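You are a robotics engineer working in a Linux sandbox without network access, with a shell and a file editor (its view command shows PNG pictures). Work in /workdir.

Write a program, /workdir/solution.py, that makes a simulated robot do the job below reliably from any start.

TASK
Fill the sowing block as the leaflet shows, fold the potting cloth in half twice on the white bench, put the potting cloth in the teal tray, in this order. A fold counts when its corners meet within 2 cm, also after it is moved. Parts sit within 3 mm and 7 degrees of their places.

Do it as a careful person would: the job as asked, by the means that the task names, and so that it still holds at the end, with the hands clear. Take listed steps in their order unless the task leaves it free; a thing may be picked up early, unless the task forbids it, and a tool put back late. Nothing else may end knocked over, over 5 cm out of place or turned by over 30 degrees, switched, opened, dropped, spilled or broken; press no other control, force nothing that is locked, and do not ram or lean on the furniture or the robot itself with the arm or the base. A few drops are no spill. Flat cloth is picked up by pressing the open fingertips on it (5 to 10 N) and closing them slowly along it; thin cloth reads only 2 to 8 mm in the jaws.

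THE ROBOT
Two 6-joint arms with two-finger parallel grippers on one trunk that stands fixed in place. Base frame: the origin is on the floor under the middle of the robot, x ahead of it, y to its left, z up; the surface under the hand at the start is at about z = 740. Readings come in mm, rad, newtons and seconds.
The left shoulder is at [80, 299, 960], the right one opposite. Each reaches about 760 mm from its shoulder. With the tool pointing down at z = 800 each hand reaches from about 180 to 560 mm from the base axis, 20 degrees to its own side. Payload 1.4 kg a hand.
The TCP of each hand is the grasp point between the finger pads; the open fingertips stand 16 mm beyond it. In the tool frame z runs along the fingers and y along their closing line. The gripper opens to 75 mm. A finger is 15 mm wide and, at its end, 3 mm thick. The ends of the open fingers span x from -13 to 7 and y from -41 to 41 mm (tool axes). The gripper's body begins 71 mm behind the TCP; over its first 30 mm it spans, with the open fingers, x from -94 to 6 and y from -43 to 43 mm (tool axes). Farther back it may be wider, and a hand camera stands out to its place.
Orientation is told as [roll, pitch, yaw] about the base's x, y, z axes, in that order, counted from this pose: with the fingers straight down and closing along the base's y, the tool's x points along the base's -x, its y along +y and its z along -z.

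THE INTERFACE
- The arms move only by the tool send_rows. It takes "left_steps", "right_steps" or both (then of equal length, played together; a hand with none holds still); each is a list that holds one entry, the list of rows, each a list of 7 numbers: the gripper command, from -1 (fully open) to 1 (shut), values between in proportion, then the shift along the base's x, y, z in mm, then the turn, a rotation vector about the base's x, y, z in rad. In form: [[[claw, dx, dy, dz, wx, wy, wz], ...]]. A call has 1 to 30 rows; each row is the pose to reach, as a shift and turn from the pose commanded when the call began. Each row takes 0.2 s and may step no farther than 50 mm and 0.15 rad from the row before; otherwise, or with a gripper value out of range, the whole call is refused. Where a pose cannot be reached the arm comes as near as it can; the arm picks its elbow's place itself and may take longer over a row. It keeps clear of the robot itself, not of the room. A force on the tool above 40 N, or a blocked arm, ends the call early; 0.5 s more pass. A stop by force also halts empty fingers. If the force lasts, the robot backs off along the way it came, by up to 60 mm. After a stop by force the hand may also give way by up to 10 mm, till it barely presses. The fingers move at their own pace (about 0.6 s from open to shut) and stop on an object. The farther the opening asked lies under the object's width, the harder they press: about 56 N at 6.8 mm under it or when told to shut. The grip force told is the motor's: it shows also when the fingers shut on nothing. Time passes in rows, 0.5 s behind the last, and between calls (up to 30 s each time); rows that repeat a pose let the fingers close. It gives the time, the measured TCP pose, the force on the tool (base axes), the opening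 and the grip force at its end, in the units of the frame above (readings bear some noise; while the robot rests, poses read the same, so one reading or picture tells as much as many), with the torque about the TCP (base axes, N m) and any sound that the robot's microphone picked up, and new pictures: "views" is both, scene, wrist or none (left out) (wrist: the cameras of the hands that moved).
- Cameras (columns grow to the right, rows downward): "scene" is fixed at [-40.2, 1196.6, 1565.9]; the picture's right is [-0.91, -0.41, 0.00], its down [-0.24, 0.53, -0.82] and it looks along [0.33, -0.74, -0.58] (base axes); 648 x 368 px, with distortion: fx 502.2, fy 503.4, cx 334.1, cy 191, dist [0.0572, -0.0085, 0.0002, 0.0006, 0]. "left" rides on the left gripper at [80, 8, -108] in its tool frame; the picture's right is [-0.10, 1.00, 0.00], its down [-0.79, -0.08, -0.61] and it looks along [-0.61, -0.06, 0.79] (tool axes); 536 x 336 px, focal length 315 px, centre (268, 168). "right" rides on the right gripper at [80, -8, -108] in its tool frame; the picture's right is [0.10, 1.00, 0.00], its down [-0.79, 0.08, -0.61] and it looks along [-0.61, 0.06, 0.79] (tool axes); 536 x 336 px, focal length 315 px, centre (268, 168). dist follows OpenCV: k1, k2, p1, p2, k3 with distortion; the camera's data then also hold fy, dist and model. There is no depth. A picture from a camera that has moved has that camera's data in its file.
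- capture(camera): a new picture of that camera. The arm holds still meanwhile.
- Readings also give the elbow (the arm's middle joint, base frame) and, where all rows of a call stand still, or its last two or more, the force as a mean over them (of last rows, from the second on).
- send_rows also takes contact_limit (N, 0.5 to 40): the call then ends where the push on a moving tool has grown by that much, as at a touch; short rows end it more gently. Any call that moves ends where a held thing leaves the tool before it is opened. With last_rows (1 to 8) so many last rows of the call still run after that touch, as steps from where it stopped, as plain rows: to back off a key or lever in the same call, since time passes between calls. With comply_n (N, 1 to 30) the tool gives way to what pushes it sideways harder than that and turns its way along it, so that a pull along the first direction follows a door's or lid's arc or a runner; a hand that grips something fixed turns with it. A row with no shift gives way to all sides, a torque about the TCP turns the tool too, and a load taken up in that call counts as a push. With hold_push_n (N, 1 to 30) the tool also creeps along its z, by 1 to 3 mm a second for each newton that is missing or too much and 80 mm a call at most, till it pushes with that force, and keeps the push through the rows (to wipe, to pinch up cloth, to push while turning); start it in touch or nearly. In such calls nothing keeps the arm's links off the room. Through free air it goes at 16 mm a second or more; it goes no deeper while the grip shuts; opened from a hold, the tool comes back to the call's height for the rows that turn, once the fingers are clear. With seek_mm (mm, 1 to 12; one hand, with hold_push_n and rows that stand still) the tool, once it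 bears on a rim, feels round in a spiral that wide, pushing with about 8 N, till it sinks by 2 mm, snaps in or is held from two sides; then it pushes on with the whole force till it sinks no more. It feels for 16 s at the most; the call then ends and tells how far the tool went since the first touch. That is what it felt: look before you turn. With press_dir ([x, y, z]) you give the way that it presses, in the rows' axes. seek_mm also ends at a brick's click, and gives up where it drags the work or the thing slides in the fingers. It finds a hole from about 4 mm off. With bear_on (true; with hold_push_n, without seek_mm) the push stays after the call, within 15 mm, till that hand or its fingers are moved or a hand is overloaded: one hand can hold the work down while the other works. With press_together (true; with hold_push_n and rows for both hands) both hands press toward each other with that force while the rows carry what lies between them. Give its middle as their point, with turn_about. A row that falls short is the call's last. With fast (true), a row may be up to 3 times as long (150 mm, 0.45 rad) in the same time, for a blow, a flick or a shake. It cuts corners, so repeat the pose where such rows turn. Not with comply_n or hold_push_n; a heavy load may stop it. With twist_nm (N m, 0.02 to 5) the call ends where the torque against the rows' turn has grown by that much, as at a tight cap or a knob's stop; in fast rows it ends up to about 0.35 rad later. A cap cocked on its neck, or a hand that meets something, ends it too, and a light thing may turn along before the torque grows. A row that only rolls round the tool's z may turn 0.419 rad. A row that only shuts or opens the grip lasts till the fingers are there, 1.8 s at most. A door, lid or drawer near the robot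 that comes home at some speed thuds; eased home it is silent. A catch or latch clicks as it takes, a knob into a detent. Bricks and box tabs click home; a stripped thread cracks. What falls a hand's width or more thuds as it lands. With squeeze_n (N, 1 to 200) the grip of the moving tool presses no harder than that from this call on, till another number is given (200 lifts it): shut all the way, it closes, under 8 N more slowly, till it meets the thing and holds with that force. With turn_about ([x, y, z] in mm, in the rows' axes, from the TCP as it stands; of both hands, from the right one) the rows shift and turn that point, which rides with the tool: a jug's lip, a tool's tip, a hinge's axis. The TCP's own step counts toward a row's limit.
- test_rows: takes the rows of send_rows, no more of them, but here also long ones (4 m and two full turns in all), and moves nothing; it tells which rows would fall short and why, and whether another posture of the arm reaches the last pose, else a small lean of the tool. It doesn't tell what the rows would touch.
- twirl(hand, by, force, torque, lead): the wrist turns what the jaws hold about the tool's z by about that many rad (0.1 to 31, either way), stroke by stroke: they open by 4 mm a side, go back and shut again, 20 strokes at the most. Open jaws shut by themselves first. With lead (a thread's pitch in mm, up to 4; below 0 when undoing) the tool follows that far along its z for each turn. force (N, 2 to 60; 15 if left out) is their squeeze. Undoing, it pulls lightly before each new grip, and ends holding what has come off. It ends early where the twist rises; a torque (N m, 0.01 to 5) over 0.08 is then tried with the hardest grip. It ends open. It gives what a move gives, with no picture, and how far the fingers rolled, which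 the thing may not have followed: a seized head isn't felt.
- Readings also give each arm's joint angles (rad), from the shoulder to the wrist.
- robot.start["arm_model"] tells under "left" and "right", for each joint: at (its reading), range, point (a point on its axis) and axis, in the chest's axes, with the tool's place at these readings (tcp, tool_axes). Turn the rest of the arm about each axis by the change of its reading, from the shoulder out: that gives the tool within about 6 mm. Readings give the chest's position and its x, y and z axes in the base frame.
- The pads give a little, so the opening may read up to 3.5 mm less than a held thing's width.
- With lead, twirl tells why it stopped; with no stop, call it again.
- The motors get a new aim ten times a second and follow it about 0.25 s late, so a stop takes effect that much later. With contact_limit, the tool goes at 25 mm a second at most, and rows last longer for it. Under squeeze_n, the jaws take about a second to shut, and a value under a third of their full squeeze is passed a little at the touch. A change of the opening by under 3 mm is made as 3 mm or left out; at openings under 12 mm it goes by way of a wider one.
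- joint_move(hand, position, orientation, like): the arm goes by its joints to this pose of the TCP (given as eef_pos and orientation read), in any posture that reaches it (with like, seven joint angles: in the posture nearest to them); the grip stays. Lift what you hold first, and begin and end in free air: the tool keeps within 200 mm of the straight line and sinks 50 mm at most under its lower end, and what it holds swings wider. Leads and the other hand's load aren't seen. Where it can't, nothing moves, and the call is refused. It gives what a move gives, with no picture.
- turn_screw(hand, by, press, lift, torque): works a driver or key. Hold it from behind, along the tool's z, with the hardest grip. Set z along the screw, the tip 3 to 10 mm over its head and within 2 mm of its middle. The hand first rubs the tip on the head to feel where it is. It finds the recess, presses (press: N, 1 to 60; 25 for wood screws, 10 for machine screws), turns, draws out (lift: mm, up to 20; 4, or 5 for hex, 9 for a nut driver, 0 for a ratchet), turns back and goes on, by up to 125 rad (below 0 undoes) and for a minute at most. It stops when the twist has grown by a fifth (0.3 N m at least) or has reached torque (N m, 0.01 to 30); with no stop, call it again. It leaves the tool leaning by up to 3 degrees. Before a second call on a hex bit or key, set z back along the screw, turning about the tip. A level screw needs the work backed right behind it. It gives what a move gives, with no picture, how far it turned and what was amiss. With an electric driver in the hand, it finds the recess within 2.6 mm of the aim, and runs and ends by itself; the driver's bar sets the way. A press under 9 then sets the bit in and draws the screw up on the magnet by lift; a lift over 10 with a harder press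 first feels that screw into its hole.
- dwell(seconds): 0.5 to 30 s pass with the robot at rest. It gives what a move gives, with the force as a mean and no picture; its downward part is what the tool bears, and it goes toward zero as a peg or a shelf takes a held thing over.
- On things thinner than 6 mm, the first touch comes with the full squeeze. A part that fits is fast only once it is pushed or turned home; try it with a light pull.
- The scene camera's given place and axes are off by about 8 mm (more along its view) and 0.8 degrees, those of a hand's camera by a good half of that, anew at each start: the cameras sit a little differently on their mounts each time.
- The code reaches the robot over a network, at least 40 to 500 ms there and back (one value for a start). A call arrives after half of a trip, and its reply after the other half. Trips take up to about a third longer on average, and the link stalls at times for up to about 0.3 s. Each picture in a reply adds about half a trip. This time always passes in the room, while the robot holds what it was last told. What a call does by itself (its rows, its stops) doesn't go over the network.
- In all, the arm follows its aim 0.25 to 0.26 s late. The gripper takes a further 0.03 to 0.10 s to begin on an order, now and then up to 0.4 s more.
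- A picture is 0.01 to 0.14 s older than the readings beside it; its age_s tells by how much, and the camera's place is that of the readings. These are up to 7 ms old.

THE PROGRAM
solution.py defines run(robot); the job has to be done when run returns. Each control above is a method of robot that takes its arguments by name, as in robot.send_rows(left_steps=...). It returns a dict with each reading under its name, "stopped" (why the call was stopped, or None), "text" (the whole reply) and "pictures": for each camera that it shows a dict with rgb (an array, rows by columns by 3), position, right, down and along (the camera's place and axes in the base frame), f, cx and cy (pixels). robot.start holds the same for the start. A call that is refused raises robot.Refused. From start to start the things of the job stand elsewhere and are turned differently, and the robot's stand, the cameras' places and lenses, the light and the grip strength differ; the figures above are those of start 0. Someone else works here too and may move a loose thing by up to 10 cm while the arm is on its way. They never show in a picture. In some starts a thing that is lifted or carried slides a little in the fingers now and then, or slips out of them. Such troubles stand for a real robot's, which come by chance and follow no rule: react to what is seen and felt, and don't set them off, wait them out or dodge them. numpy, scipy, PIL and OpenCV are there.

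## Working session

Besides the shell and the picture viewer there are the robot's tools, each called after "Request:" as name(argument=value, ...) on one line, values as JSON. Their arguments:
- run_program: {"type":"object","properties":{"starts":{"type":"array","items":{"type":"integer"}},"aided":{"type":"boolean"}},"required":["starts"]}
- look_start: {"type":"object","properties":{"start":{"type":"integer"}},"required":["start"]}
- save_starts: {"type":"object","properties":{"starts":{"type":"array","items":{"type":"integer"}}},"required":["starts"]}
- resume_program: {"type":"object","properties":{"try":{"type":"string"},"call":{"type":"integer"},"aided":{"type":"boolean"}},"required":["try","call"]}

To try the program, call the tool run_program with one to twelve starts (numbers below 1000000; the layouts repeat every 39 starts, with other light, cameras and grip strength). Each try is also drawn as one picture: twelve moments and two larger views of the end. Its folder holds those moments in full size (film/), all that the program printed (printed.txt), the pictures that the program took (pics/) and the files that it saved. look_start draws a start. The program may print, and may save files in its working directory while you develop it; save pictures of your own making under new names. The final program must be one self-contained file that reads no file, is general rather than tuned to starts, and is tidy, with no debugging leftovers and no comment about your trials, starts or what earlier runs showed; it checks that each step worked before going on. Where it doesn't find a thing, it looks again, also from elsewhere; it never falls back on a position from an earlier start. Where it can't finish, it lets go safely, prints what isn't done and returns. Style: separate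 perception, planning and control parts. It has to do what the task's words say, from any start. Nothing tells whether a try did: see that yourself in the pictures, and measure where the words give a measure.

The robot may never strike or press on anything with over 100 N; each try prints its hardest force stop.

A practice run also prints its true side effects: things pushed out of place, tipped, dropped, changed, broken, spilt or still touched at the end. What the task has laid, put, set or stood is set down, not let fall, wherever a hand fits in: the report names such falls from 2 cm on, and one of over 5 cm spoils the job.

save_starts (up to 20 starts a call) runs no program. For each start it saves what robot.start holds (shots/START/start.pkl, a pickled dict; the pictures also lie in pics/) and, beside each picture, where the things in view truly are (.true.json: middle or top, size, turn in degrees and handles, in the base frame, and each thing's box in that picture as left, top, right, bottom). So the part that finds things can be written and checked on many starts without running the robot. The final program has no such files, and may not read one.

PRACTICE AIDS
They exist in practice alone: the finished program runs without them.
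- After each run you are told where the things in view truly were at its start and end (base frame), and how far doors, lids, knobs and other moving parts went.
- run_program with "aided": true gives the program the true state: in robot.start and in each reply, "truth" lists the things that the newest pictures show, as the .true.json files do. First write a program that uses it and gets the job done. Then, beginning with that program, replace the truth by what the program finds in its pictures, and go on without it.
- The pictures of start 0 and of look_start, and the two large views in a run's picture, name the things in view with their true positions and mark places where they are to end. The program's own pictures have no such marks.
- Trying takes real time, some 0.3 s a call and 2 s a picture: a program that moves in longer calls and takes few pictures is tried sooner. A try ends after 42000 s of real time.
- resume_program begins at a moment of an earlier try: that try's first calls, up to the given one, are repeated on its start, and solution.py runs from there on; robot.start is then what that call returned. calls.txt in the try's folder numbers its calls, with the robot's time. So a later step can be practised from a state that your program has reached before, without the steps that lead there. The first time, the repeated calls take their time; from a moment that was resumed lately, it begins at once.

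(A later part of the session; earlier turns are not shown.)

```bash
cd /workdir; cat src/46_folds.py; cat src/78_fold.py
```

```text
# ======================================================================================================
# Planning: work on the cloth
# ======================================================================================================

def border_of(low, high, count=7):
    """Points around a level rectangle."""
    points = grid_of(np.linspace(low[0], high[0], count), np.linspace(low[1], high[1], count), [0])
    return points[(np.isin(points[:, 0], (low[0], high[0]))) | np.isin(points[:, 1], (low[1], high[1]))]


class Site:
    """The bench's front edge and the things around the cloth: the filled block, the tray, the leaflet and what stands at the back."""

    def __init__(self, edge, block, tray):
        self.edge, self.tray = edge, tray
        foot = [max(block[0, 3] + 80, edge + 415), block[1, 3] - 325, BENCH]
        leaning = pose_of(foot, about(1, 20 * DEG)) @ pose_of([100, 400, 100])
        self.boxes = {"block": (block, np.r_[Block.HALF, 72]), "tray": (tray, np.r_[Tray.OUTER.half, Tray.RIM - BENCH]),
                      "leaflet": (leaning, np.array([100, 400, 200])), "back": (pose_of([edge + 640, 0, BENCH]), np.array([100, 900, 150]))}

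    def room(self, points, names=None):
        distances = [box_distance(apply(np.linalg.inv(pose), points), half)
                     for name, (pose, half) in self.boxes.items() if names is None or name in names]
        return np.minimum.reduce(distances)

    def hand_room(self, points):
        """A hand may also reach into the tray."""
        inside = (Tray.INNER - np.abs(apply(np.linalg.inv(self.tray), points)[..., :2])).min(-1)
        return np.minimum(self.room(points, ("block", "leaflet", "back")), np.maximum(self.room(points, ("tray",)), inside))

    def roomy_place(self, near, radius):
        """A place close to a given one where a round thing has room, or nearly."""
        shifts = grid_of(np.arange(-100, 101, 10), np.arange(-150, 151, 10), [0])
        places = shifts + [*near[:2], BENCH]
        lack = radius - np.minimum(self.room(places), places[:, 0] - self.edge + 70)
        return places[np.hypot(5 * np.maximum(lack, 0), np.linalg.norm(shifts, axis=1)).argmin(), :2]

    def strains(self, rig, tools, gap):
        """How far tool poses go past the comfortable limits of an arm and its surroundings; 2 is too far."""
        kinematics, joints = rig.kinematics, rig.joints_for(tools, 1)
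        miss = np.linalg.norm(rig.tool(joints)[..., :3, 3] - tools[..., :3, 3], axis=-1)
        past = np.maximum(kinematics.LIMITS[:, 0] + [0.05, 0.05, 0.2, 0.05, 0.05, 0.07] - joints, joints - kinematics.LIMITS[:, 1] + 0.06)
        balls = Hand.balls(gap)
        balls = balls[balls[:, 2] < -10][::3]
        centres = apply(tools, balls[:, :3])
        room = np.minimum(self.hand_room(centres), centres[..., 2] - BENCH + 6) - balls[:, 3]
        others = np.stack([(miss - 4) / 3, (14 - body_clearance(kinematics, joints, Hand.OPEN)) / 4, (12 - room.min(-1)) / 4], -1)
        return np.maximum(np.concatenate([past / [0.02, 0.02, 0.08, 0.025, 0.02, 0.025], others], -1), 0), joints


def best_values(rate, seeds, steps):
    """Least squares over stacked trials; rate gives strains and dislikes. Returns values and their worst strain."""
    def misses(trials):
        return np.concatenate([part.reshape(len(trials), -1) for part in rate(trials)], 1)

    def slopes(values):
        table = misses(values + np.r_[np.zeros((1, len(steps))), np.diag(steps * 0.02)])
        return (table[1:] - table[0]).T / (steps * 0.02)

    fits = [least_squares(lambda values: misses(values[None])[0], seed, slopes, x_scale=steps, max_nfev=40, ftol=1e-3) for seed in seeds]
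    values = min(fits, key=lambda fit: fit.cost).x
    return values, rate(values[None])[0].max()


def leaving(tool):
    """The way out of the laid cloth: back along the fingers, then up."""
    back = tool @ pose_of([0, 0, -35])
    return np.stack([back, shifted(back, 85 * UP)], -3)


def finger_tools(frames, offsets, lean, tilt, facing):
    """Tool poses that close along the x of level frames, with one fingertip at their origin and the grasp point so far ahead of it.

    lean points the fingers along x, tilt points them along y times facing.
    """
    leaning = frames[..., :3, :3] @ about(1, -lean)
    tips = frames[..., :3, 3] + leaning[..., 0] * np.asarray(offsets)[..., None]
    return Hand.on_tips(tips, leaning @ about(2, facing * np.pi / 2) @ about(1, np.pi - tilt))


def stacked(parts):
    """The parts of a rating side by side, one row for each trial, counting only what is above zero."""
    return np.concatenate([np.maximum(part, 0).reshape(len(part), -1) for part in parts], 1)


class Pat:
    """A hand presses the packet's corners flat in the tray, since the pinch leaves the top one curled up.

    The values of a plan are the hand's yaw, tilt and lean.
    """

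    GAP, FORCE, INSET = 6.0, 10.0, (11, 8)

    def __init__(self, site, rig, packet):
        border = apply(np.linalg.inv(packet.frame), packet.points)
        self.site, self.rig, self.spot = site, rig, apply(packet.frame, [*(border[[4, 5], [0, 1]] - self.INSET), 9])

    def tools(self, values):
        """Above the spot, near it and on it."""
        axes = about(2, values[..., 0]) @ about(0, values[..., 2]) @ about(1, np.pi - values[..., 1])
        return Hand.on_tips(self.spot + np.outer([110, 45, 0], UP), np.repeat(axes[..., None, :, :], 3, -3))

    def plan(self):
        """Finds the most upright hand that the arm can bring there; gives its worst strain."""
        def rate(values):
            return stacked([self.site.strains(self.rig, self.tools(values), self.GAP)[0]]), (values - liked) / leeway

        liked, leeway = np.r_[heading(self.spot - self.rig.kinematics.base), 0, 0], np.array([60, 30, 25]) * DEG
        self.values, strain = best_values(rate, liked + leeway * np.array([[0, 0.7, 0], [1, 0.5, 0], [-1, 0.5, 0]]), leeway)
        return strain


class Drape:
    """The first fold: both hands pinch up a ridge across the cloth, lift it till the halves hang, and lay these down trailing.

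    The ridge's frame has y along the ridge and x toward the trailing halves. The values of a plan are the place and
    yaw of that frame at the end and, for both hands, the tilt along the ridge at the pinch and afterwards, and the
    lean toward the trailing cloth when lifted, at touchdown and at the end.
    """

    GAP, FORCE, OFFSETS = 48.0, 12.0, (126, -134)
    # Share of the way to the laying frame, x in it, height, step apart, share of the second tilt and of the three leans.
    STATIONS = np.array([[0, 0, 110, 40, 0, 0, 0, 0], [0, 0, 45, 0, 0, 0, 0, 0], [0, 0, 0, 0, 0, 0, 0, 0], [0, 0, 192, 0, 0.2, 1, 0, 0],
                         [1, 213, 192, 0, 1, 0, 1, 0], [1, 213, 157, 0, 1, 0, 1, 0], [1, 203, 127, 0, 1, 0, 0.9, 0.1],
                         [1, 153, 122, 0, 1, 0, 0.7, 0.3], [1, 20, 22, 0, 1, 0, 0, 1], [1, 0, 8, 0, 1, 0, 0, 1]])

    def __init__(self, site, rigs, cloth):
        self.site, self.rigs, self.ridge = site, rigs, place_of(cloth.frame @ pose_of([-3, 0, 0]))

    def between(self, first, counts):
        """So many stations on each leg from the given station on."""
        legs = zip(self.STATIONS[first:], self.STATIONS[first + 1:], counts)
        return np.concatenate([np.linspace(start, end, count + 1)[1:] for start, end, count in legs])

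    def frames(self, values, stations):
        share = stations[:, 0]
        end = values[..., None, :3] + about(2, values[..., 2])[..., None, :, 0] * (stations[:, 1] / np.maximum(share, 1e-9))[:, None]
        frames = frame_at(self.ridge + (end - self.ridge) * share[:, None], self.ridge[2] + wrap(end[..., 2] - self.ridge[2]) * share)
        return shifted(frames, stations[:, 2:3] * UP)

    def tools(self, values, stations):
        frames, courses = self.frames(values, stations), []
        for hand, offset in enumerate(self.OFFSETS):
            tilts, leans = values[..., 3 + hand:7:2], values[..., 7 + hand::2]
            tilt = tilts[..., :1] + (tilts[..., 1:] - tilts[..., :1]) * stations[:, 4]
            spots = frames @ pose_of(np.outer(offset + np.sign(offset) * stations[:, 3], [0, 1, 0]))
            courses.append(finger_tools(spots, 0.0, leans @ stations[:, 5:8].T, tilt, -np.sign(offset)))
        return courses

    def strains(self, values):
        stations = np.r_[self.STATIONS[:1], self.between(0, (1, 1, 2, 5, 1, 1, 1, 2, 1))]
        parts, balls = [], []
        for rig, tools in zip(self.rigs, self.tools(values, stations)):
            strains, joints = self.site.strains(rig, np.concatenate([tools, leaving(tools[:, -1])], 1), self.GAP)
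            parts.append(strains)
            balls.append(arm_balls(rig.kinematics, joints))
        frames, (length, width) = self.frames(values, stations), Cloth.OPEN.half
        hanging = apply(frames[:, 4:10], grid_of([0], np.linspace(-width, width, 7), [14 - length]))
        swept = apply(frames[:, -1], border_of([-10, -width], [self.STATIONS[4, 1] + 15, width], 9))
        laid = apply(frames[:, -1], border_of([-10, -width], [length - 10, width], 2))
        return stacked([*parts, (18 - room_between(*balls)) / 4, (25 - self.site.room(hanging, ("block", "leaflet"))) / 10,
                        (6 - self.site.room(swept)) / 12, (self.site.edge + 4 - laid[..., 0]) / 8])

    def plan(self):
        """Finds the values nearest to the liked ones that the arms can carry out; gives their worst strain.

        The folded cloth should come to lie where there is room to turn it.
        """
        def rate(values):
            lack = np.linalg.norm(Cloth.STRIP.half) + 12 - self.site.room(values[:, 1:2] * [0, 1, 0] + [liked[0] + 100, -20, BENCH], ("block", "tray"))
            return self.strains(values), np.c_[(values - liked) / leeway, (values[:, 5:7] - values[:, 3:5]) / (3 * DEG), np.maximum(lack, 0) / 15]

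        liked = np.r_[max(self.site.edge + 30, 320), -60, np.array([0, 12, 12, 12, 12, 0, 0, 0, 0, 20, 20]) * DEG]
        leeway = np.r_[20, 70, np.array([6, 6, 6, 8, 8, 10, 10, 10, 10, 8, 8]) * DEG]
        self.values, strain = best_values(rate, liked + leeway * np.array([[0], [0.7], [-0.7]]), leeway)
        return strain

    @property
    def strip(self):
        """The frame of the folded cloth."""
        return frame_at(self.values, self.values[2]) @ pose_of([Cloth.STRIP.half[0] - 12, 0, 0])


@dataclass
class Pinch:
    """How a hand takes the strip's end. Its inner finger stands still on the cloth while the outer one closes on it.

    outer is where that finger starts, counted from the hem, and drop how much lower it runs; inset is counted from
    the strip's side, and slack is how far the hand then gives way toward the other. With both layers in them the
    jaws read more than least.
    """

    facing: int
    gap: float
    outer: float
    drop: float
    inset: float
    slack: float
    tilt: float
    least: float

    @property
    def inner(self):
        return self.outer + self.gap


class Flip:
    """The second fold: both hands take the strip's near end, draw it up and lay it over onto the far end.

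    The left hand has the open corner, the right one grips beside the first fold. Their outer fingers start on the
    bench and push the hems ahead of them, so that both layers buckle into the jaws. After the laying these fingers
    stroke the pinched end out and press it down.

    The frames of the two ends lie at their open corners, with x away from the robot. The values of a plan are the
    near frame's place and yaw, the x in it where the end hangs, and for both hands the turn, lean and tilt at the
    pinch, in the hang and at the end.
    """

    PINCHES = (Pinch(-1, 47.5, -5.8, 1.3, 17, 0, 22 * DEG, 2.6), Pinch(1, 44, -5, 0, 23, 6, 12 * DEG, 2.4))
    FORCE, CREEP, OVERSHOOT, ASIDE, OPENING = 15.0, 4.0, 13.0, 0.5, 30.0
    ABOVE, NEAR, ON, SHUT, RAISED, RISING, HANGING, OVER, DOWN, LAID, OPENED, STROKED, PRESSED, CLEAR = range(14)

    def __init__(self, site, rigs, strip):
        self.site, self.rigs, self.far = site, rigs, None
        border = apply(np.linalg.inv(strip.frame), strip.points)
        self.near = strip.frame @ pose_of([border[4, 0], border[5, 1], 0], about(2, -90 * DEG))
        self.to_strip = np.linalg.inv(self.near) @ strip.frame
        sides = -self.PINCHES[0].inset, border[10, 0] - border[4, 0] + self.PINCHES[1].inset
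        self.stations = [self.stations_of(*hand) for hand in zip(self.PINCHES, border[5, 1] - border[[5, 9], 1], sides)]

    def stations_of(self, pinch, hem, y):
        """Rows of frame (near, hang, far), the inner fingertip's x, y and z in it, gap, stage and share of the stage's lean."""
        x, gap, inside, length = hem + pinch.inner, pinch.gap, y + pinch.slack, Cloth.STRIP.half[1]
        crease, radius, stroked = self.OVERSHOOT - length, length - 12 - x, self.OPENING + self.OVERSHOOT - 11 - hem
        return np.array([
            [0, x, y - 25 * pinch.facing, 110, gap, 0, 1], [0, x, y, 45, gap, 0, 1], [0, x, y, 2, gap, 0, 1], [0, x + self.CREEP, y, 2, 0, 0, 1],
            [0, x + self.CREEP - 8, inside, 18, 0, 0.15, 1], [0.5, x / 2, inside, 95 - x / 2, 0, 0.6, 1], [1, 0, inside, 170 - x, 0, 1, 1],
            [2, crease + 0.25 * radius, inside, 0.97 * radius, 0, 1.35, 1], [2, crease + 0.8 * radius, inside, 0.58 * radius, 0, 1.7, 1],
            [2, self.OVERSHOOT - x, inside, 8, 0, 2, 1], [2, self.OVERSHOOT - x + 10, inside, 12, self.OPENING, 2, 0.2],
            *([2, stroked, inside, z, self.OPENING, 2, 0.2] for z in (12, 6, 90))])

    def ends(self, values):
        """The near frame and the far one. Till it is seen, the far end is expected where the hanging strip drags it."""
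        near = frame_at(values, values[..., 2])
        return near, near @ pose_of((values[..., 3:4] + 221) * [1, 0, 0]) if self.far is None else np.broadcast_to(self.far, near.shape)

    def tools(self, values, hand, stations=None):
        pinch, stations = self.PINCHES[hand], self.stations[hand] if stations is None else stations
        (near, far), (which, _, _, _, gap, stage, share) = self.ends(values), stations.T
        hang = near[..., None, :, :] @ pose_of((values[..., 3:4] * which)[..., None] * [1, 0, 0])
        frames = np.where(which[:, None, None] < 2, hang, (far @ pose_of([0, self.ASIDE, 0]))[..., None, :, :])
        weights = np.maximum(1 - np.abs(stage[:, None] - np.arange(3)), 0)
        turn, lean, tilt = np.moveaxis(weights @ values[..., 4 + 9 * hand:13 + 9 * hand].reshape(values.shape[:-1] + (3, 3)), -1, 0)
        lean = lean * share + weights[:, 0] * np.arctan(pinch.drop / np.maximum(gap, 12))
        return finger_tools(frames @ pose_of(stations[:, 1:4], about(2, turn)), -gap / 2, lean, tilt, pinch.facing)

    def closing(self, hand, gaps):
        """The planned tool poses on the cloth at these gaps."""
        start, end = self.stations[hand][[self.ON, self.SHUT]]
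        return self.tools(self.values, hand, end + np.outer(np.asarray(gaps) / self.PINCHES[hand].gap, start - end))
< truncated lines 263-368 >
..., 0.3, 0.2, 0.2])
        return sum((part**2).sum() for part in rate(self.values[None])), strain


def best_slide(site, rigs, cloth, goal, leeway):
    """The better arm's slide toward the goal, with the fingertips on all layers and off the springy folds."""
    half = cloth.outline.half
    low, high = 30 - half, half - 30
    if cloth.outline is not Cloth.OPEN:
        low[0] += 15
    if cloth.outline is Cloth.PACKET:
        low[1] += 15
    slides = [Slide(site, rig, cloth, low, high) for rig in rigs]
    ratings = [slide.plan(goal, leeway) for slide in slides]
    best = ratings.index(min(ratings))
    return slides[best], ratings[best][1]


class Haul:
    """A hand grips the packet across its last fold, raises that edge and trails the rest over the tray's rim.

    The values of a plan are the packet's place and yaw at the start, how far aside and how turned it ends in the
    tray, and the hand's tilt along the fold and its lean toward the trailing cloth, each at the grip and at the end.
    """

    GAP, LEAN = 50.0, 40 * DEG
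    ABOVE, NEAR, ON, SHUT, RAISED, OVER, ACROSS, DOWN, LAID = range(9)
    # Frame (the fold at the start, the packet at the end), the lower fingertip's x and z in it, gap and share of the second angles.
    STATIONS = np.array([[0, -31, 110, GAP, 0], [0, -26, 35, GAP, 0], [0, -6, -1, GAP, 0], [0, 20, -1, 0, 0], [0, 0, 65, 0, 0.1],
                         [1, 85, 65, 0, 0.5], [1, -25, 65, 0, 0.9], [1, -66, 30, 0, 1], [1, -70, 12, 0, 1]])

    def __init__(self, site, rig, packet):
        self.site, self.rig, self.start = site, rig, place_of(packet.frame)
        self.fold = pose_of([apply(np.linalg.inv(packet.frame), packet.points[12])[0], 0, 0])
        self.middle = frame_at(site.tray[:2, 3], (heading(site.tray[:3, 0]) - np.pi / 4) % (np.pi / 2) + np.pi / 4)

    def ends(self, values):
        """The packet's frames at the start and in the tray."""
        return frame_at(values, values[..., 2]), self.middle @ pose_of(values[..., 3:4] * [0, 1, 0], about(2, values[..., 4]))

    def tools(self, values):
        (start, end), (which, x, z, gap, share) = self.ends(values), self.STATIONS.T
        frames = np.where(which[:, None, None] < 1, (start @ self.fold)[..., None, :, :], end[..., None, :, :])
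        tilt, lean = (values[..., k:k + 1] + (values[..., k + 1:k + 2] - values[..., k:k + 1]) * share for k in (5, 7))
        return finger_tools(frames @ pose_of(np.c_[x, 0 * x, z]), gap / 2, lean, tilt, -1)

    def bends(self, values):
        """How far the packet turns on its way to the tray, how far that way runs across it, and its length."""
        start, end = self.ends(values)
        turn, way = wrap(values[:, 2] - heading(end[:, :3, 0])), (start @ self.fold)[:, :3, 3] - apply(end, [self.STATIONS[self.OVER, 1], 0, 0])
        return turn, wrap(heading(way) - values[:, 2] + turn / 2), np.linalg.norm(way, axis=1)

    def strains(self, values):
        tools, (turn, across, length) = self.tools(values), self.bends(values)
        carrying = np.concatenate([tools[:, self.SHUT:], leaving(tools[:, -1])], 1)
        corners = apply(np.linalg.inv(self.site.tray) @ self.ends(values)[1], border_of(-Cloth.PACKET.half, Cloth.PACKET.half, 2))
        return stacked([self.site.strains(self.rig, tools[:, :self.SHUT], self.GAP)[0],
                        self.site.strains(self.rig, carrying, 20)[0], (np.abs(corners[..., :2]) - Tray.INNER + 8) / 3,
                        (np.abs(turn) - 22 * DEG) / (8 * DEG), (np.abs(across) - 16 * DEG) / (8 * DEG), (length - 170) / 40])

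    def solve(self, free, more):
        """Finds the free values nearest to the liked ones, heeding more strains; gives the worst strain."""
        def rate(chosen):
            values = np.tile(liked, (len(chosen), 1))
            values[:, free] = chosen
            bends = np.transpose(self.bends(values)) - [0, 0, 90]
            dislikes = np.c_[(values - liked) / leeway, (values[:, 6] - values[:, 5]) / (15 * DEG), bends / [15 * DEG, 8 * DEG, 25]]
            return stacked([self.strains(values), *more(values)]), dislikes

        liked, leeway = np.r_[self.start, 0, 0, 0, 0, self.LEAN, 28 * DEG], np.r_[150, 500, 5, 6, np.array([6, 25, 25, 3, 10]) * DEG]
        seed = np.r_[place_of(self.middle @ pose_of([255, 0, 0])), liked[3:]]
        self.values = liked.copy()
        seeds = seed, seed + leeway * [0, 0, 0, 0, 0, 1, 1, 0, -1]
        self.values[free], strain = best_values(rate, [seed[free] for seed in seeds], np.r_[30, 30, 0.2, leeway[3:]][free])
        return strain

    def plan(self):
        """For the packet as it lies."""
        return self.solve(np.arange(3, 9), lambda values: [])

    def best_place(self):
        """The packet's place and yaw where the haul works best."""
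        def more(values):
            border = apply(self.ends(values)[0], border_of(-Cloth.PACKET.half, Cloth.PACKET.half))
            return (30 - self.site.room(border)) / 12, (self.site.edge + 25 - border[..., 0]) / 10

        self.solve(np.arange(9), more)
        return self.values[:3]


class Folding:
    """Folds the cloth twice and takes it to the tray."""

    HOLDING = 0.7

    def __init__(self, workplace):
        self.workplace, self.body, self.watch = workplace, workplace.body, Watch(workplace)
        self.arms, self.rigs = self.body.arms, [arm.rig for arm in self.body.arms]
        self.cloth = None

    def find(self, outline=None, frame=None):
        """See where the cloth is now; left out, its shape and place are expected as they were."""
        self.cloth = self.watch.find_cloth(outline or self.cloth.outline, self.cloth.frame if frame is None else frame)

    def hover(self, courses, gaps):
        """Bring the hands above the cloth, one after the other, and down to the second pose of their courses.

        Tells whether the cloth is still in its place.
        """
        for arm in self.arms:
            if len(courses) > 1 or arm not in courses:
                self.workplace.park(arm)
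        for (arm, course), gap in zip(courses.items(), gaps):
            self.body.travel(arm, arm.rig.joints_for(course[0]), gap)
        self.body.follow_all({arm: course[1:2] for arm, course in courses.items()}, 20, rest=1)
        if self.watch.unmoved(courses, self.cloth):
            return True
        self.rise(courses)
        return False

    def rise(self, arms):
        self.body.follow_all({arm: [shifted(arm.goal, max(CARRY_HEIGHT + 15 - arm.goal[2, 3], 1) * UP)] for arm in arms}, 15)

    def let_go(self, arms, gap=25.0):
        self.body.play({arm: arm.wanted[None] for arm in arms}, dict.fromkeys(arms, gap), rest=1, touching=True)
        self.body.follow_all({arm: leaving(arm.goal) for arm in arms}, 12)

    def slide(self, goal, leeway):
        """Take the cloth toward a place and yaw, as far as an arm can, and see where it has got to.

        Where it would brush against things, it is only turned, or only taken to where there is room for that.
        """
        site, place = self.watch.site, place_of(self.cloth.frame)
        roomy = site.roomy_place(place, np.linalg.norm(self.cloth.outline.half) + 30)
        for aim, slack in ((goal, leeway), ([*roomy, goal[2]], [25, 25, leeway[2]]), ([*roomy, place[2]], leeway)):
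            slide, strain = best_slide(site, self.rigs, self.cloth, np.array(aim), np.array(slack))
            if strain < 1.7:
                break
        say('slide',self.rigs.index(slide.rig),round(strain,1),np.round(goal/np.array([1,1,DEG])),np.round(slide.values/[1,1,DEG,1,1,DEG,DEG,DEG]))  # DEV
        if strain > 2.5:
            raise Failure("no hand can shift the cloth")
        arm, frame = self.arms[self.rigs.index(slide.rig)], self.cloth.frame
        ends = slide.tools(slide.values, np.array([0.0, 1.0]))
        tools = slide.tools(slide.values, np.linspace(0, 1, len(poses_between(*ends, 7, 0.06)) + 1))
        if self.hover({arm: shifted(tools[0], np.outer([110, 45], UP))}, [Hand.OPEN]):
            press = Press.onto(self.body, {arm: tools[0]}, 6)
            press.slide(arm, tools)
            press.ease()
            self.rise([arm])
            frame = frame_at(slide.values, slide.values[2])
        self.find(frame=frame)
        SHOT('slid')  # DEV

    def drape(self, drape):
        """Tells whether the hands got to take the cloth."""
        def courses(stations):
            return dict(zip(self.arms, drape.tools(drape.values, stations)))

        if not self.hover(courses(drape.STATIONS[:2]), [drape.GAP] * 2):
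            return False
        Press.onto(self.body, {arm: course[0] for arm, course in courses(drape.STATIONS[2:3]).items()}, drape.FORCE).pinch_up()
        lift = drape.between(2, (12,))
        self.body.follow_all(courses(lift[:1]), 8, touching=True, rest=1)
        if min(arm.gap for arm in self.arms) < self.HOLDING:
            self.let_go(self.arms)
            return False
        self.body.follow_all(courses(np.r_[lift[1:], drape.between(3, (22,))]), 45)
        self.body.follow_all(courses(drape.between(4, (3, 3, 4, 12, 3))), 45)
        self.let_go(self.arms)
        return True

    def fold_once(self):
        goal = np.array([max(self.watch.edge + 180, 460), -40, 0])
        for attempt in range(7):
            drape = Drape(self.watch.site, self.rigs, self.cloth)
            strain = drape.plan()
            say('drape',round(strain,1),np.round(drape.values/np.r_[1,1,[DEG]*11]).astype(int).tolist())  # DEV
            if strain > 1 + 0.2 * attempt or abs(place_of(self.cloth.frame)[2]) > 13 * DEG:
                self.slide(goal, [15, 100, 8 * DEG])
            elif self.drape(drape):
                self.find(Cloth.STRIP, drape.strip)
                SHOT('fold')  # DEV
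                return
            else:
                self.find()
        raise Failure("the hands do not get hold of the open cloth")

    def flip(self, flip):
        """Tells whether the hands got to take the strip."""
        def courses(first, last):
            return {arm: flip.tools(flip.values, hand)[first:last + 1] for hand, arm in enumerate(self.arms)}

        if not self.hover(courses(flip.ABOVE, flip.NEAR), [pinch.gap for pinch in flip.PINCHES]):
            return False
        press = Press.onto(self.body, {arm: course[0] for arm, course in courses(flip.ON, flip.ON).items()}, flip.FORCE)
        SHOT('press')  # DEV
        press.pinch({arm: partial(flip.closing, hand) for hand, arm in enumerate(self.arms)})
        self.body.follow_all(courses(flip.RAISED, flip.RAISED), 20, touching=True, rest=1)
        SHOT('pinched')  # DEV
        if min(arm.gap for arm in self.arms) < self.HOLDING:
            self.let_go(self.arms)
            return False
        self.body.follow_all(courses(flip.RISING, flip.HANGING), 20, rest=1)
        for station in (flip.OVER, flip.DOWN):
            self.body.follow_all(courses(station, station), 12, rest=1)
            strain = flip.plan_end(self.watch.far_end(flip.ends(flip.values)[1]))
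            say('end',round(strain,1),np.round(place_of(flip.far)/[1,1,DEG],1),np.round(flip.values[[10,11,12,19,20,21]]/DEG)); SHOT('in')  # DEV
        self.body.follow_all(courses(flip.DOWN, flip.LAID), 15, rest=1)
        SHOT('laid')  # DEV
        self.body.follow_all(courses(flip.OPENED, flip.OPENED), 6, dict.fromkeys(self.arms, flip.OPENING), touching=True, rest=1)
        self.body.follow_all(courses(flip.STROKED, flip.STROKED), 8, touching=True, rest=1)
        press = Press(self.body, {arm: course[0] for arm, course in courses(flip.PRESSED, flip.PRESSED).items()}, flip.FORCE)
        SHOT('under')  # DEV
        press.ease()
        self.body.follow_all(courses(flip.CLEAR, flip.CLEAR), 15)
        return True

    def fold_again(self):
        goal = Flip(self.watch.site, self.rigs, self.cloth).best_place()
        for attempt in range(8):
            flip = Flip(self.watch.site, self.rigs, self.cloth)
            strain = flip.plan() if abs(wrap(place_of(self.cloth.frame)[2] - goal[2])) < 20 * DEG else np.inf
            say('flip',round(strain,1),strain<99 and np.round(flip.values/np.r_[1,1,DEG,1,[DEG]*18]).astype(int).tolist())  # DEV
            if strain > 0.8 + 0.15 * attempt:
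                self.slide(goal, [12, 12, 5 * DEG])
            elif self.flip(flip):
                self.find(Cloth.PACKET, flip.packet)
                SHOT('fold')  # DEV
                return
            else:
                self.find()
        raise Failure("the hands do not get hold of the once folded cloth")

    def haul(self, haul):
        """Tells whether the hand got to take the packet."""
        arm, tools = self.workplace.right, haul.tools(haul.values)
        if not self.hover({arm: tools[:haul.ON]}, [haul.GAP]):
            return False
        on, shut = tools[[haul.ON, haul.SHUT]]
        self.body.follow(arm, [shifted(on, 5 * UP)], 10, rest=1)
        self.body.settle(arm, shifted(on, 5 * UP), Hand.TIP * UP, 1.5, 2)
        self.body.follow(arm, [on], 5, touching=True)
        closing = nudged(on, np.outer(np.linspace(0.1, 1, 10), twist_between(on, shut)))
        SHOT('beak')  # DEV
        self.body.play({arm: arm.rig.joints_for(closing)}, {arm: 0.0}, rest=4, touching=True, squeeze_n=5)
        say('  gentle',arm.gap)  # DEV
        self.body.grip(arm, 0.0)
        SHOT('gripped')  # DEV
        if arm.gap < self.HOLDING:
            self.let_go([arm])
            return False
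        self.body.follow(arm, tools[haul.RAISED:], 12)
        SHOT('in')  # DEV
        self.let_go([arm], 30.0)
        return True

    def put_away(self):
        for attempt in range(7):
            self.watch.find_tray()
            haul = Haul(self.watch.site, self.rigs[1], self.cloth)
            strain = haul.plan()
            say('haul',round(strain,1),np.round(haul.values/np.r_[1,1,DEG,1,[DEG]*5]).astype(int).tolist())  # DEV
            if strain > 0.8 + 0.25 * attempt:
                self.slide(haul.best_place(), [20, 20, 6 * DEG])
            elif self.haul(haul):
                self.find(frame=haul.ends(haul.values)[1])
                SHOT('tray')  # DEV
                return
            else:
                self.find()
        raise Failure("the cloth does not get into the tray")

    def pat(self):
        arm, pat = self.workplace.right, Pat(self.watch.site, self.rigs[1], self.cloth)
        strain = pat.plan()
        say('pat',round(strain,1),np.round(pat.values/DEG))  # DEV
        tools = pat.tools(pat.values)
        if strain < 2 and self.hover({arm: tools}, [pat.GAP]):
            press = Press.onto(self.body, {arm: tools[-1]}, pat.FORCE)
            SHOT('push')  # DEV
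            press.ease()
            self.rise([arm])
        SHOT('patted')  # DEV

    def run(self):
        self.cloth = self.watch.survey()
        SHOT('start')  # DEV
        self.fold_once()
        self.fold_again()
        self.put_away()
        self.pat()
```

```bash
cd /workdir; sed -n 258,372p src/46_folds.py
```

```text
    def closing(self, hand, gaps):
        """The planned tool poses on the cloth at these gaps."""
        start, end = self.stations[hand][[self.ON, self.SHUT]]
        return self.tools(self.values, hand, end + np.outer(np.asarray(gaps) / self.PINCHES[hand].gap, start - end))

    def strains(self, values):
        tools = [self.tools(values, hand) for hand in (0, 1)]
        parts, joints = zip(*(self.site.strains(rig, course, self.OPENING) for rig, course in zip(self.rigs, tools)))
        arms = room_between(*(arm_balls(rig.kinematics, way) for rig, way in zip(self.rigs, joints)))
        balls = Hand.balls(20)[:-1]
        hands = room_between(*((apply(course[:, 1:], balls[:, :3]), balls[:, 3]) for course in tools))
        crease = apply(self.ends(values)[1], grid_of([-2 * Cloth.PACKET.half[0]], [0, -2 * Cloth.PACKET.half[1]], [0]))
        return stacked([*parts, (12 - arms) / 4, (14 - hands) / 2, (self.site.edge + 12 - crease[..., 0]) / 8])

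    def solve(self, liked, leeway, free, strains):
        """Finds the free values nearest to the liked ones that the arms can carry out; gives their worst strain."""
        def filled(chosen):
            values = np.tile(liked, (len(chosen), 1))
            values[:, free] = chosen
            return values

        def rate(chosen):
            values = filled(chosen)
            return strains(values), np.c_[(values - liked) / leeway, (values[:, [12, 21]] - values[:, [6, 15]]) / (5 * DEG)]

        chosen, strain = best_values(rate, [liked[free]], leeway[free])
        self.values = filled(chosen[None])[0]
        return strain

    def preferences(self, place):
        """The liked values with the near frame at a place, their leeway, and which of them may vary anywhere."""
        angles = [[0, lean * DEG, pinch.tilt] for pinch in self.PINCHES for lean in (0, -5, -30)]
        leeway = np.r_[25, 60, 10 * DEG, 25, np.tile([3, 3, 6, 10, 15, 6, 6, 6, 6], 2) * DEG]
        return np.r_[place, -45, np.ravel(angles)], leeway, np.setdiff1d(np.arange(3, 22), [5, 14])

    def plan(self):
        """For the strip as it lies."""
        return self.solve(*self.preferences(place_of(self.near)), self.strains)

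    def plan_end(self, far):
        """Anew from the hang on, for a far end that has been seen."""
        self.far = far
        return self.solve(self.values, self.preferences(np.zeros(3))[1], np.r_[10:13, 19:22], self.strains)

    def best_place(self):
        """The strip's place and yaw where the flip works best."""
        def strains(values):
            border = apply(self.ends(values)[0] @ self.to_strip, border_of(-Cloth.STRIP.half, Cloth.STRIP.half, 9))
            return stacked([self.strains(values), (15 - self.site.room(border)) / 12, (self.site.edge + 40 - border[..., 0]) / 10])

        liked, leeway, free = self.preferences([360, -20, 0])
        self.solve(liked, leeway, np.r_[:3, free], strains)
        return place_of(self.ends(self.values)[0] @ self.to_strip)

    @property
    def packet(self):
        """The frame of the folded cloth."""
        return self.ends(self.values)[1] @ pose_of([*-Cloth.PACKET.half, 0])


class Slide:
    """One hand presses its open fingertips on the cloth and takes it along an arc over the bench.

    The spot is chosen so that a plain pull there gives the wanted turn, since a twist makes the layers slip. The
    values of a plan are the cloth's place and yaw at the end, the spot and the hand's yaw in the cloth's frame,
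    and the hand's tilt at the start and at the end.
    """

    def __init__(self, site, rig, cloth, low, high):
        self.site, self.rig, self.start, self.half = site, rig, place_of(cloth.frame), cloth.outline.half
        self.low, self.high = np.array(low), np.array(high)

    def frames(self, values, shares):
        turn = wrap(values[..., 2:3] - self.start[2])
        chord = ((values[..., :2] - self.start[:2]) @ [1, 1j])[..., None]
        part = chord * np.exp(0.5j * turn * (shares - 1)) * shares * np.sinc(shares * turn / 2 / np.pi) / np.sinc(turn / 2 / np.pi)
        return frame_at(self.start[:2] + np.stack([part.real, part.imag], -1), self.start[2] + turn * shares)

    def tools(self, values, shares):
        hands = self.frames(values, shares) @ pose_of(values[..., None, 3:6] * [1, 1, 0], about(2, values[..., 5:6]))
        tilt = values[..., 6:7] + (values[..., 7:8] - values[..., 6:7]) * shares
        return Hand.on_tips(hands[..., :3, 3], hands[..., :3, :3] @ about(1, np.pi - tilt))

    def strains(self, values):
        shares = np.linspace(0, 1, 6)
        tools = self.tools(values, shares)
        arm = self.site.strains(self.rig, np.concatenate([tools, shifted(tools[:, [0, -1]], 110 * UP)], 1), Hand.OPEN)[0]
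        tips = values[:, None, 3:5] + about(2, values[:, 5])[:, None, :2, 1] * [[39], [-39]]
        border = apply(self.frames(values, shares), border_of(-self.half, self.half, 9))
        room, ahead = self.site.room(border), border[..., 0] - self.site.edge
        return stacked([arm, (self.low - tips) / 4, (tips - self.high) / 4, (np.minimum(room[:, :1], 10) - room) / 8,
                        (np.minimum(ahead[:, :1], 0) - ahead) / 25])

    def dislikes(self, values):
        """The twist that the fingertips must add to the pull, and how far they are from the cloth's leading side."""
        turn, radius = wrap(values[:, 2] - self.start[2]), 0.54 * np.linalg.norm(self.half)
        way = (values[:, :2] - self.start[:2]) @ [1, 1j] * np.exp(-1j * (self.start[2] + turn / 2)) / np.sinc(turn / 2 / np.pi)
        effort = np.hypot(np.abs(way), turn * radius) + 5
        pull = np.conj(values[:, 3:5] @ [1, 1j]) * way
        return np.c_[(turn * radius**2 - pull.imag) / effort / 25, (0.8 * self.half.min() * np.abs(way) - pull.real) / effort / 70]

    def plan(self, goal, leeway):
        """The plan that comes nearest to the goal's place and yaw; gives its cost and its worst strain."""
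        def rate(values):
            return self.strains(values), np.c_[(values[:, :3] - goal) / leeway, self.dislikes(values), values[:, 6:] / (35 * DEG)]

        turn = wrap(goal[2] - self.start[2])
        facing = heading((goal[:2] + self.start[:2]) / 2 - self.rig.kinematics.base[:2]) - self.start[2] - turn / 2
        seeds = [np.r_[goal, 0, 0, facing + swing, 0.2, 0.2] for swing in (0, -0.8, 0.8)]
        self.values, strain = best_values(rate, seeds, np.r_[leeway, 30, 30, 0.3, 0.2, 0.2])
        return sum((part**2).sum() for part in rate(self.values[None])), strain


def best_slide(site, rigs, cloth, goal, leeway):
```

```bash
cd /workdir; cat src/00_head.py src/10_things.py src/12_parts.py
```

```text
"""Fill the sowing block, fold the potting cloth twice and put it in the teal tray.

Lengths are in mm and angles in rad. Poses are 4x4 matrices, in the base frame unless said otherwise.
The file runs from geometry and the models of the things through perception, planning and control to the job.
"""
import itertools
from dataclasses import dataclass
from functools import partial

import cv2
import numpy as np
from scipy.optimize import least_squares
from scipy.spatial.transform import Rotation

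DEG = np.pi / 180
UP = np.array([0.0, 0.0, 1.0])


class Failure(Exception):
    """A step that did not work."""


# ======================================================================================================
# Geometry
# ======================================================================================================

def rot(vector):
    return Rotation.from_rotvec(vector).as_matrix()


def rotvec(matrix):
    return Rotation.from_matrix(matrix).as_rotvec()


def unit(vectors):
    return vectors / np.maximum(np.linalg.norm(vectors, axis=-1, keepdims=True), 1e-9)


def wrap(angle):
    return (angle + np.pi) % (2 * np.pi) - np.pi


def heading(vector):
    return np.arctan2(vector[..., 1], vector[..., 0])


def grid_of(*axes):
    """All combinations of the values on the axes, one to a row."""
    return np.stack(np.meshgrid(*axes, indexing="ij"), -1).reshape(-1, len(axes)).astype(float)


def about(axis, angles):
    """Turns about a coordinate axis, for one angle or an array of them."""
    i, j = (axis + 1) % 3, (axis + 2) % 3
    turns = np.zeros(np.shape(angles) + (3, 3))
    turns[..., axis, axis] = 1
    turns[..., i, i] = turns[..., j, j] = np.cos(angles)
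    turns[..., j, i] = np.sin(angles)
    turns[..., i, j] = -np.sin(angles)
    return turns


def pose_of(position, axes=np.eye(3)):
    position = np.asarray(position, float)
    pose = np.zeros(np.broadcast_shapes(position.shape[:-1], axes.shape[:-2]) + (4, 4))
    pose[..., :3, :3], pose[..., :3, 3], pose[..., 3, 3] = axes, position, 1
    return pose


def apply(pose, points):
    """Points given in the pose's frame, in the outer frame; a stack of poses gives a stack of points."""
    points = np.asarray(points, float)
    origin = pose[..., :3, 3] if points.ndim == 1 else pose[..., None, :3, 3]
    return points @ np.swapaxes(pose[..., :3, :3], -1, -2) + origin


def nudged(pose, twist):
    """The pose shifted by twist[:3] and turned about its own origin by twist[3:], in outer axes."""
    return pose_of(pose[..., :3, 3] + twist[..., :3], rot(twist[..., 3:]) @ pose[..., :3, :3])


def twist_between(start, end):
    turn = end[..., :3, :3] @ np.swapaxes(start[..., :3, :3], -1, -2)
    return np.concatenate([end[..., :3, 3] - start[..., :3, 3], rotvec(turn)], -1)


def shifted(pose, shift):
    return pose_of(pose[..., :3, 3] + shift, pose[..., :3, :3])


def tool_pose(position, yaw=0.0, tilt=0.0, lean=0.0):
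    """Fingers down and closing across the yaw; tilt points them ahead, lean to the left."""
    return pose_of(position, about(2, yaw) @ about(0, lean) @ about(1, np.pi - np.asarray(tilt)))


def poses_between(start, end, step, turn=0.11):
    """Evenly spaced poses after start up to end."""
    twist = twist_between(start, end)
    size = np.linalg.norm(twist.reshape(-1, 2, 3), axis=2) / [step, turn]
    return np.array([nudged(start, twist * share) for share in np.linspace(0, 1, int(size.max()) + 2)[1:]])


class Kinematics:
    """An arm as heading, shoulder, elbow, wrist pitch, wrist swing and roll; works on stacks of poses."""

    LIMITS = np.array([[-2.4, 2.4], [-1.45, 1.95], [0.36, 2.7], [-1.2, 1.72], [-1.45, 1.45], [-1.93, 1.93]])

    def __init__(self, start, side):
        model = start["arm_model"][side]
        points, axes = np.array(model["point"]), np.array(model["axis"])
        wrist = points[5] + axes[5] * ((points[6] - points[5]) @ axes[5])
        self.base = np.array(start["chest position"]) + [points[0, 0], points[0, 1], points[1, 2]]
        self.setback = np.linalg.norm((points[1] - points[0])[:2])
        self.links = np.linalg.norm([points[3] - points[1], points[4] - points[3], wrist - points[4]], axis=1)
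        self.hand = np.array(model["tool_axes"]) @ (model["tcp"] - wrist)

    def chain(self, joints):
        """The places of shoulder, elbow, wrist pitch joint and wrist centre."""
        pitch = np.cumsum(joints[..., 1:4], -1)
        zero = np.zeros_like(pitch[..., :1])
        out = self.setback + np.cumsum(np.concatenate([zero, self.links * np.sin(pitch)], -1), -1)
        up = np.cumsum(np.concatenate([zero, self.links * np.cos(pitch)], -1), -1)
        return self.base + np.stack([out * np.cos(joints[..., :1]), out * np.sin(joints[..., :1]), up], -1)

    def forward(self, joints):
        axes = (about(2, joints[..., 0]) @ about(1, joints[..., 1:4].sum(-1))
                @ about(0, joints[..., 4]) @ about(2, joints[..., 5]))
        return pose_of(self.chain(joints)[..., 3, :] + axes @ self.hand, axes)

    def inverse(self, pose):
        wrist = apply(pose, -self.hand) - self.base
        bearing = heading(wrist)
        axes = about(2, -bearing) @ pose[..., :3, :3]
        pitch = np.arctan2(axes[..., 0, 2], axes[..., 2, 2]) % (2 * np.pi)
        swing = -np.arcsin(np.clip(axes[..., 1, 2], -1, 1))
        roll = np.arctan2(axes[..., 1, 0], axes[..., 1, 1])
        upper, fore, last = self.links
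        out = np.hypot(wrist[..., 0], wrist[..., 1]) - self.setback - last * np.sin(pitch)
        up = wrist[..., 2] - last * np.cos(pitch)
        elbow = np.arccos(np.clip((out**2 + up**2 - upper**2 - fore**2) / (2 * upper * fore), -1, 1))
        shoulder = np.arctan2(out, up) - np.arctan2(fore * np.sin(elbow), upper + fore * np.cos(elbow))
        return np.stack([bearing, shoulder, elbow, pitch - shoulder - elbow, swing, roll], -1)

    def levers(self, joints):
        """How hard the hand's weight turns each joint, in units of a 300 mm lever."""
        pose, chain = self.forward(joints), self.chain(joints)
        arms = apply(pose, [-44.0, 0.0, -130.0])[..., None, :] - chain
        plane = about(2, joints[..., 0])
        swing_axis = (plane @ about(1, joints[..., 1:4].sum(-1)))[..., 0]
        axes = np.stack([plane[..., 1]] * 3 + [swing_axis], -2)
        levers = np.zeros(joints.shape)
        levers[..., 1:5] = (np.cross(arms, -UP) * axes).sum(-1) / 300
        return levers


# ======================================================================================================
# The things: hand, block and parts
# ======================================================================================================

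BENCH = 740.0
TRUNK_MIDDLE, TRUNK_HALF = np.array([0.0, 0.0, 827.0]), np.array([160.0, 430.0, 33.0])


def line_points(start, end, step):
    """Points along a line, away from its ends, and its direction at each."""
    start, end = np.asarray(start, float), np.asarray(end, float)
    count = max(2, int(np.linalg.norm(end - start) / step))
    shares = np.arange(1, count + 1)[:, None] / (count + 1)
    return start + (end - start) * shares, np.tile(unit(end - start), (count, 1))


def box_distance(points, half):
    """Distance from points to a box around the origin; below zero inside."""
    beyond = np.abs(points) - half
    return np.linalg.norm(np.maximum(beyond, 0), axis=-1) + np.minimum(beyond.max(-1), 0)


def joined(pieces):
    return tuple(np.concatenate(column) for column in zip(*pieces))


class Hand:
    """The gripper's shape in the tool frame."""

    OPEN = 75.0
    TIP = 16.0
    FINGER_OUTLINE = np.array([[6.4, 23, -50], [6, 7.2, -11.3], [5.9, 2.4, 16], [5, 0, 16], [-5.2, 0, 16],
                               [-17.2, 0, 2.9], [-40.7, 0, -33]])

    @classmethod
    def outline(cls, gap):
        corners = [(cls.FINGER_OUTLINE + [0, gap / 2, 0]) * [1, side, 1] for side in (1, -1)]
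        return joined(line_points(a, b, 2.5) for finger in corners for a, b in zip(finger, finger[1:]))

    @classmethod
    def hulls(cls, gap):
        """Convex pieces that together cover what the hand's own camera sees of it."""
        tip = [[6, 0, 16], [6, 2.4, 16], [-5.2, 0, 16], [-17.2, 0, 2.9], [6, 7.2, -11.3], [6, 0, -11.3], [-27, 0, -12]]
        root = [[6, 7.2, -11.3], [6, 0, -11.3], [-27, 0, -12], [6.4, 23, -50], [6.4, 24, -70], [6, 0, -70], [-65, 0, -70]]
        plate = grid_of([8, -30], [-70, 70], [-63, -75])
        return [(np.array(piece) + [0, gap / 2, 0]) * [1, side, 1] for piece in (tip, root) for side in (1, -1)] + [plate]

    @classmethod
    def balls(cls, gap):
        """Rows of x, y, z and radius that fill the fingers, the body and the camera."""
        rows = []
        for z in (14.5, 9, 2, -6, -15, -25, -36, -48, -58):
            back = np.interp(z, [-47, -33, -14, 4, 16], [-88, -58, -38, -19, -7])
            radius = np.interp(z, [-50, -11, 16], [23, 7.2, 2.6]) / 2
            for x in np.linspace(back + radius, 6 - radius, int((6 - back) / (4 + radius)) + 1):
                rows += [[x, side * (gap / 2 + radius), z, radius] for side in (1, -1)]
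        rows += [[x, y, -77, 15] for x in (-82, -57, -32, -7) for y in (-42, -14, 14, 42)]
        rows += [[x, 0, -122, 9] for x in (0, 18, 36, 54, 72)]
        return np.array(rows + [[90, 0, -122, 24], [-44, 0, -115, 36], [-44, 0, -185, 70]])

    @classmethod
    def on_tips(cls, tips, axes):
        """Tool poses with the fingers' ends over the given points and their lowest corner at that height."""
        corners = apply(pose_of(np.zeros(3), axes), grid_of([-5.2, 5.9], [-4, 4], [0]))
        return pose_of(tips - axes[..., 2] * cls.TIP - corners[..., 2].min(-1)[..., None] * UP, axes)


class Block:
    """The sowing block. Its frame lies in the middle of its top, with y toward the colour marks."""

    HALF = np.array([128.0, 58.0])
    HEIGHT = 28.0
    TOP = BENCH + HEIGHT
    CHAMFER = 1.2
    HOLE_DEPTH = 18.0
    HOLES = np.array([[x, y, 0.0] for y in (30, -30) for x in (-102, -51, 0, 51, 102)])
    BORES = np.array([24, 24, 24, 24, 24, 38, 32, 28, 31, 26]) / 2
    CORNERS = np.c_[HALF * [[-1, -1], [1, -1], [1, 1], [-1, 1]], np.zeros(4)]

    @classmethod
    def outline(cls, eye):
        """The edges seen from a point: points and directions."""
        pieces = []
        for a, b in zip(cls.CORNERS, np.roll(cls.CORNERS, -1, 0)):
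            pieces.append(line_points(a, b, 4))
            if (eye - a) @ np.cross(b - a, UP) > 0:
                pieces.append(line_points(a - cls.HEIGHT * UP, b - cls.HEIGHT * UP, 4))
        for hole in cls.HOLES[:5]:
            mark = hole + [[-12, 16.5, 0.2], [12, 16.5, 0.2], [12, 25, 0.2], [-12, 25, 0.2]]
            pieces += [line_points(a, b, 3) for a, b in zip(mark, np.roll(mark, -1, 0))]
        turns = about(2, np.arange(32) * np.pi / 16)
        for hole, bore in zip(cls.HOLES, cls.BORES):
            inner = hole + turns[..., 0] * bore - cls.CHAMFER * UP
            covered = ((eye - inner) * turns[..., 0]).sum(1) > (eye - inner)[:, 2]
            pieces.append((np.where(covered[:, None], hole + turns[..., 0] * (bore + cls.CHAMFER), inner), turns[..., 1]))
        return joined(pieces)

    @classmethod
    def hull(cls):
        return np.r_[cls.CORNERS, cls.CORNERS - cls.HEIGHT * UP]

    @classmethod
    def distance(cls, points):
        """Distance from points in the block's frame to its body."""
        return box_distance(points + cls.HEIGHT / 2 * UP, np.r_[cls.HALF, cls.HEIGHT / 2])


class Outline:
    """A level rectangle by half its size, with five stations on each side from +x round to -y.

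    Bulges move the stations outward, and height is how far the border may stand up.
    """

    def __init__(self, half, bulges=0.0, sides=(0, 1, 2, 3), height=0.0):
        self.half, self.height = np.array(half, float), height
        self.normals = np.repeat(about(2, np.array(sides) * np.pi / 2)[..., 0], 5, 0)
        along = np.cross(UP, self.normals) * np.tile([-0.9, -0.45, 0, 0.45, 0.9], len(sides))[:, None]
        self.points = (self.normals + along) * np.r_[half, 0] + self.normals * np.reshape(bulges, (-1, 1))


class Cloth:
    """The potting cloth with its wavy hem: open, folded once and folded twice. The last fold lies at -x of its frame."""

    TOP = BENCH + 1
    OPEN = Outline([171, 162], [[1, 0, 7, 2, 1], [-5, -12, -8, -7, 0], [1, -10, -6, -6, 2], [-1, -1, 8, 5, 5]])
    STRIP = Outline([84, 162], height=20)
    PACKET = Outline([81, 85], height=30)
    END = Outline([30, 84], sides=(0, 1, 3))


class Tray:
    """The teal tray. Its frame lies on the bench under its middle."""

    INNER = np.array([107.0, 117.0])
    OUTER = Outline(INNER + 4)
    FLOOR, RIM = BENCH + 4, BENCH + 25


def frame_at(position, yaw):
    """A level pose on the open cloth's top."""
    position = np.asarray(position, float)
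    return pose_of(np.concatenate([position[..., :2], np.full(position.shape[:-1] + (1,), Cloth.TOP)], -1), about(2, yaw))


def place_of(frame):
    """The x, y and yaw of a level frame."""
    return np.r_[frame[:2, 3], heading(frame[:3, 0])]


class Part:
    """A turned part. Its frame lies in the middle of its foot, with z along its axis.

    It is held at the height grip. The profile lists height, radius and the material from there on, from the foot's
    rim up to the top.
    """

    def __init__(self, name, hole, grip, profile):
        self.name, self.hole, self.grip = name, hole, grip
        self.profile = np.array([(0, 0)] + [row[:2] for row in profile] + [(profile[-1][0], 0)], float)
        self.materials = [profile[0][2]] + [row[2] for row in profile]
        self.height, self.width = self.profile[-1, 0], 2 * self.profile[:, 1].max()
        self.normals = unit(np.diff(self.profile, axis=0)[:, ::-1] * [-1, 1])
        heights = np.linspace(4, self.height - 4, 10)
        self.bands = np.c_[heights, self.radius(heights)]
        self.band_materials = [self.materials[k - 1] for k in np.searchsorted(self.profile[:, 0], heights)]
        heights = np.linspace(0, self.height, 16)
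        self.discs = np.c_[heights, np.max([self.radius(heights + offset) for offset in (-2, 0, 2)], 0)]

    def radius(self, z):
        return np.interp(z, self.profile[1:-1, 0], self.profile[1:-1, 1], left=0, right=0)

    def hides(self, points, eye):
        """Whether the part's own body lies between points on it and the eye."""
        ray = points[:, None] + unit(eye - points)[:, None] * np.geomspace(1.5, 70, 14)[:, None]
        return (np.hypot(ray[..., 0], ray[..., 1]) < self.radius(ray[..., 2]) - 0.25).any(1)

    def outline(self, eye, sunk=0.0):
        """The silhouette and the lines between materials above the height sunk, seen from a point: points and directions."""
        distance, bearing, pieces = np.hypot(eye[0], eye[1]), heading(eye), []
        for (z0, r0), (z1, r1), (up, out) in zip(self.profile, self.profile[1:], self.normals):
            cosine = (out * r0 - up * (eye[2] - z0)) / (out * distance + 1e-9)
            if abs(cosine) < 1 and z1 - z0 > 3.5:
                for turn in about(2, bearing + np.arccos(cosine) * np.array([1, -1])):
                    pieces.append(line_points(turn @ [r0, 0, z0], turn @ [r1, 0, z1], 2))
        for k, (z, r) in enumerate(self.profile[1:-1]):
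            turns = about(2, bearing + np.linspace(0, 2 * np.pi, int(2.5 * r) + 2, endpoint=False))
            points = turns @ [r, 0, z]
            below, above = (((eye - points) * (turns @ [out, 0, up])).sum(1) > 0 for up, out in self.normals[k:k + 2])
            shown = below | above if self.materials[k] != self.materials[k + 1] else below != above
            pieces.append((points[shown], turns[shown][..., 1]))
        points, directions = joined(pieces)
        shown = ~self.hides(points, eye) & (points[:, 2] >= sunk)
        return points[shown], directions[shown]

    def lying(self):
        """The part's pose as it lies with its middle over the origin and its top toward x."""
        z, r = self.profile.T
        middle = np.average(self.bands[:, 0], weights=self.bands[:, 1]**2)
        slopes = np.arange(-9, 9.5, 0.5)[:, None] * DEG
        lifts = (r * np.cos(slopes) - (z - middle) * np.sin(slopes)).max(1)
        return pose_of(lifts.min() * UP, about(1, np.pi / 2 - slopes[lifts.argmin(), 0])) @ pose_of(-middle * UP)

    def distance(self, points):
        """Distance from points in the part's frame to its body."""
        beyond = np.maximum(np.hypot(points[:, 0], points[:, 1])[:, None] - self.discs[:, 1], 0)
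        return np.hypot(beyond, points[:, 2:] - self.discs[:, 0]).min(1)

    def balls(self, pose):
        """Rows of x, y, z and radius that roughly fill the part."""
        rim = about(2, np.arange(6) * np.pi / 3) @ [self.profile[2, 1] - 4, 0, 4]
        return np.c_[apply(pose, np.r_[rim, self.bands[2:, :1] * UP]), np.r_[[4.5] * 6, self.bands[2:, 1]]]

    def hull(self, pose):
        turns = about(2, np.arange(8) * np.pi / 4)
        return apply(pose, np.concatenate([turns @ [1.08 * r, 0, z] for z, r in self.profile]))


def seed_tube(colour, hole):
    return Part(colour + " seed tube", hole, 50, [(0, 10.3, colour), (0.8, 11, colour), (39, 11, colour), (39.5, 12.2, colour),
                                                  (56, 12.2, colour), (58, 10.7, "label")])


# In the leaflet's order. Holes 0 to 4 lie by the colour marks, 5 to 9 in the other row, both from the red end.
PARTS = [
    seed_tube("blue", 2), seed_tube("yellow", 1), seed_tube("red", 0), seed_tube("purple", 4), seed_tube("green", 3),
    Part("dust blower", 6, 43, [(0, 14, "rubber"), (1, 15, "rubber"), (23, 15.2, "rubber"), (28, 17.1, "rubber"),
                                (37, 18, "rubber"), (46, 16.8, "rubber"), (55.4, 11.6, "rubber"), (60, 4.6, "steel"),
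                                (85, 1.4, "steel")]),
    Part("soil tamper", 5, 60, [(0, 17.3, "beech"), (0.8, 18, "beech"), (8.3, 18, "beech"), (12, 8, "beech"),
                                (47, 8, "beech"), (54, 11.5, "beech"), (65, 11.5, "beech"), (71, 7.5, "beech")]),
    Part("seedling dibber", 9, 43, [(0, 11, "grey"), (1.4, 12.1, "grey"), (47, 12.1, "grey"), (50.5, 9, "grey"),
                                    (50.6, 6, "brass"), (70, 5, "brass"), (88, 2.2, "brass")]),
    Part("dropper bottle", 8, 41, [(0, 12.5, "milky"), (1.8, 14.6, "milky"), (43, 14.6, "milky"), (47, 10, "milky"),
                                   (47.1, 8, "milky"), (57, 8, "milky"), (57.1, 4, "milky"), (79.5, 1.6, "milky")]),
    Part("leaf brush", 7, 41, [(0, 12, "black"), (1, 13, "black"), (39, 13, "black"), (42, 11, "steel"),
                               (52, 11, "bristle"), (70, 14, "bristle"), (80, 11, "bristle"), (83, 5, "bristle")]),
]
```

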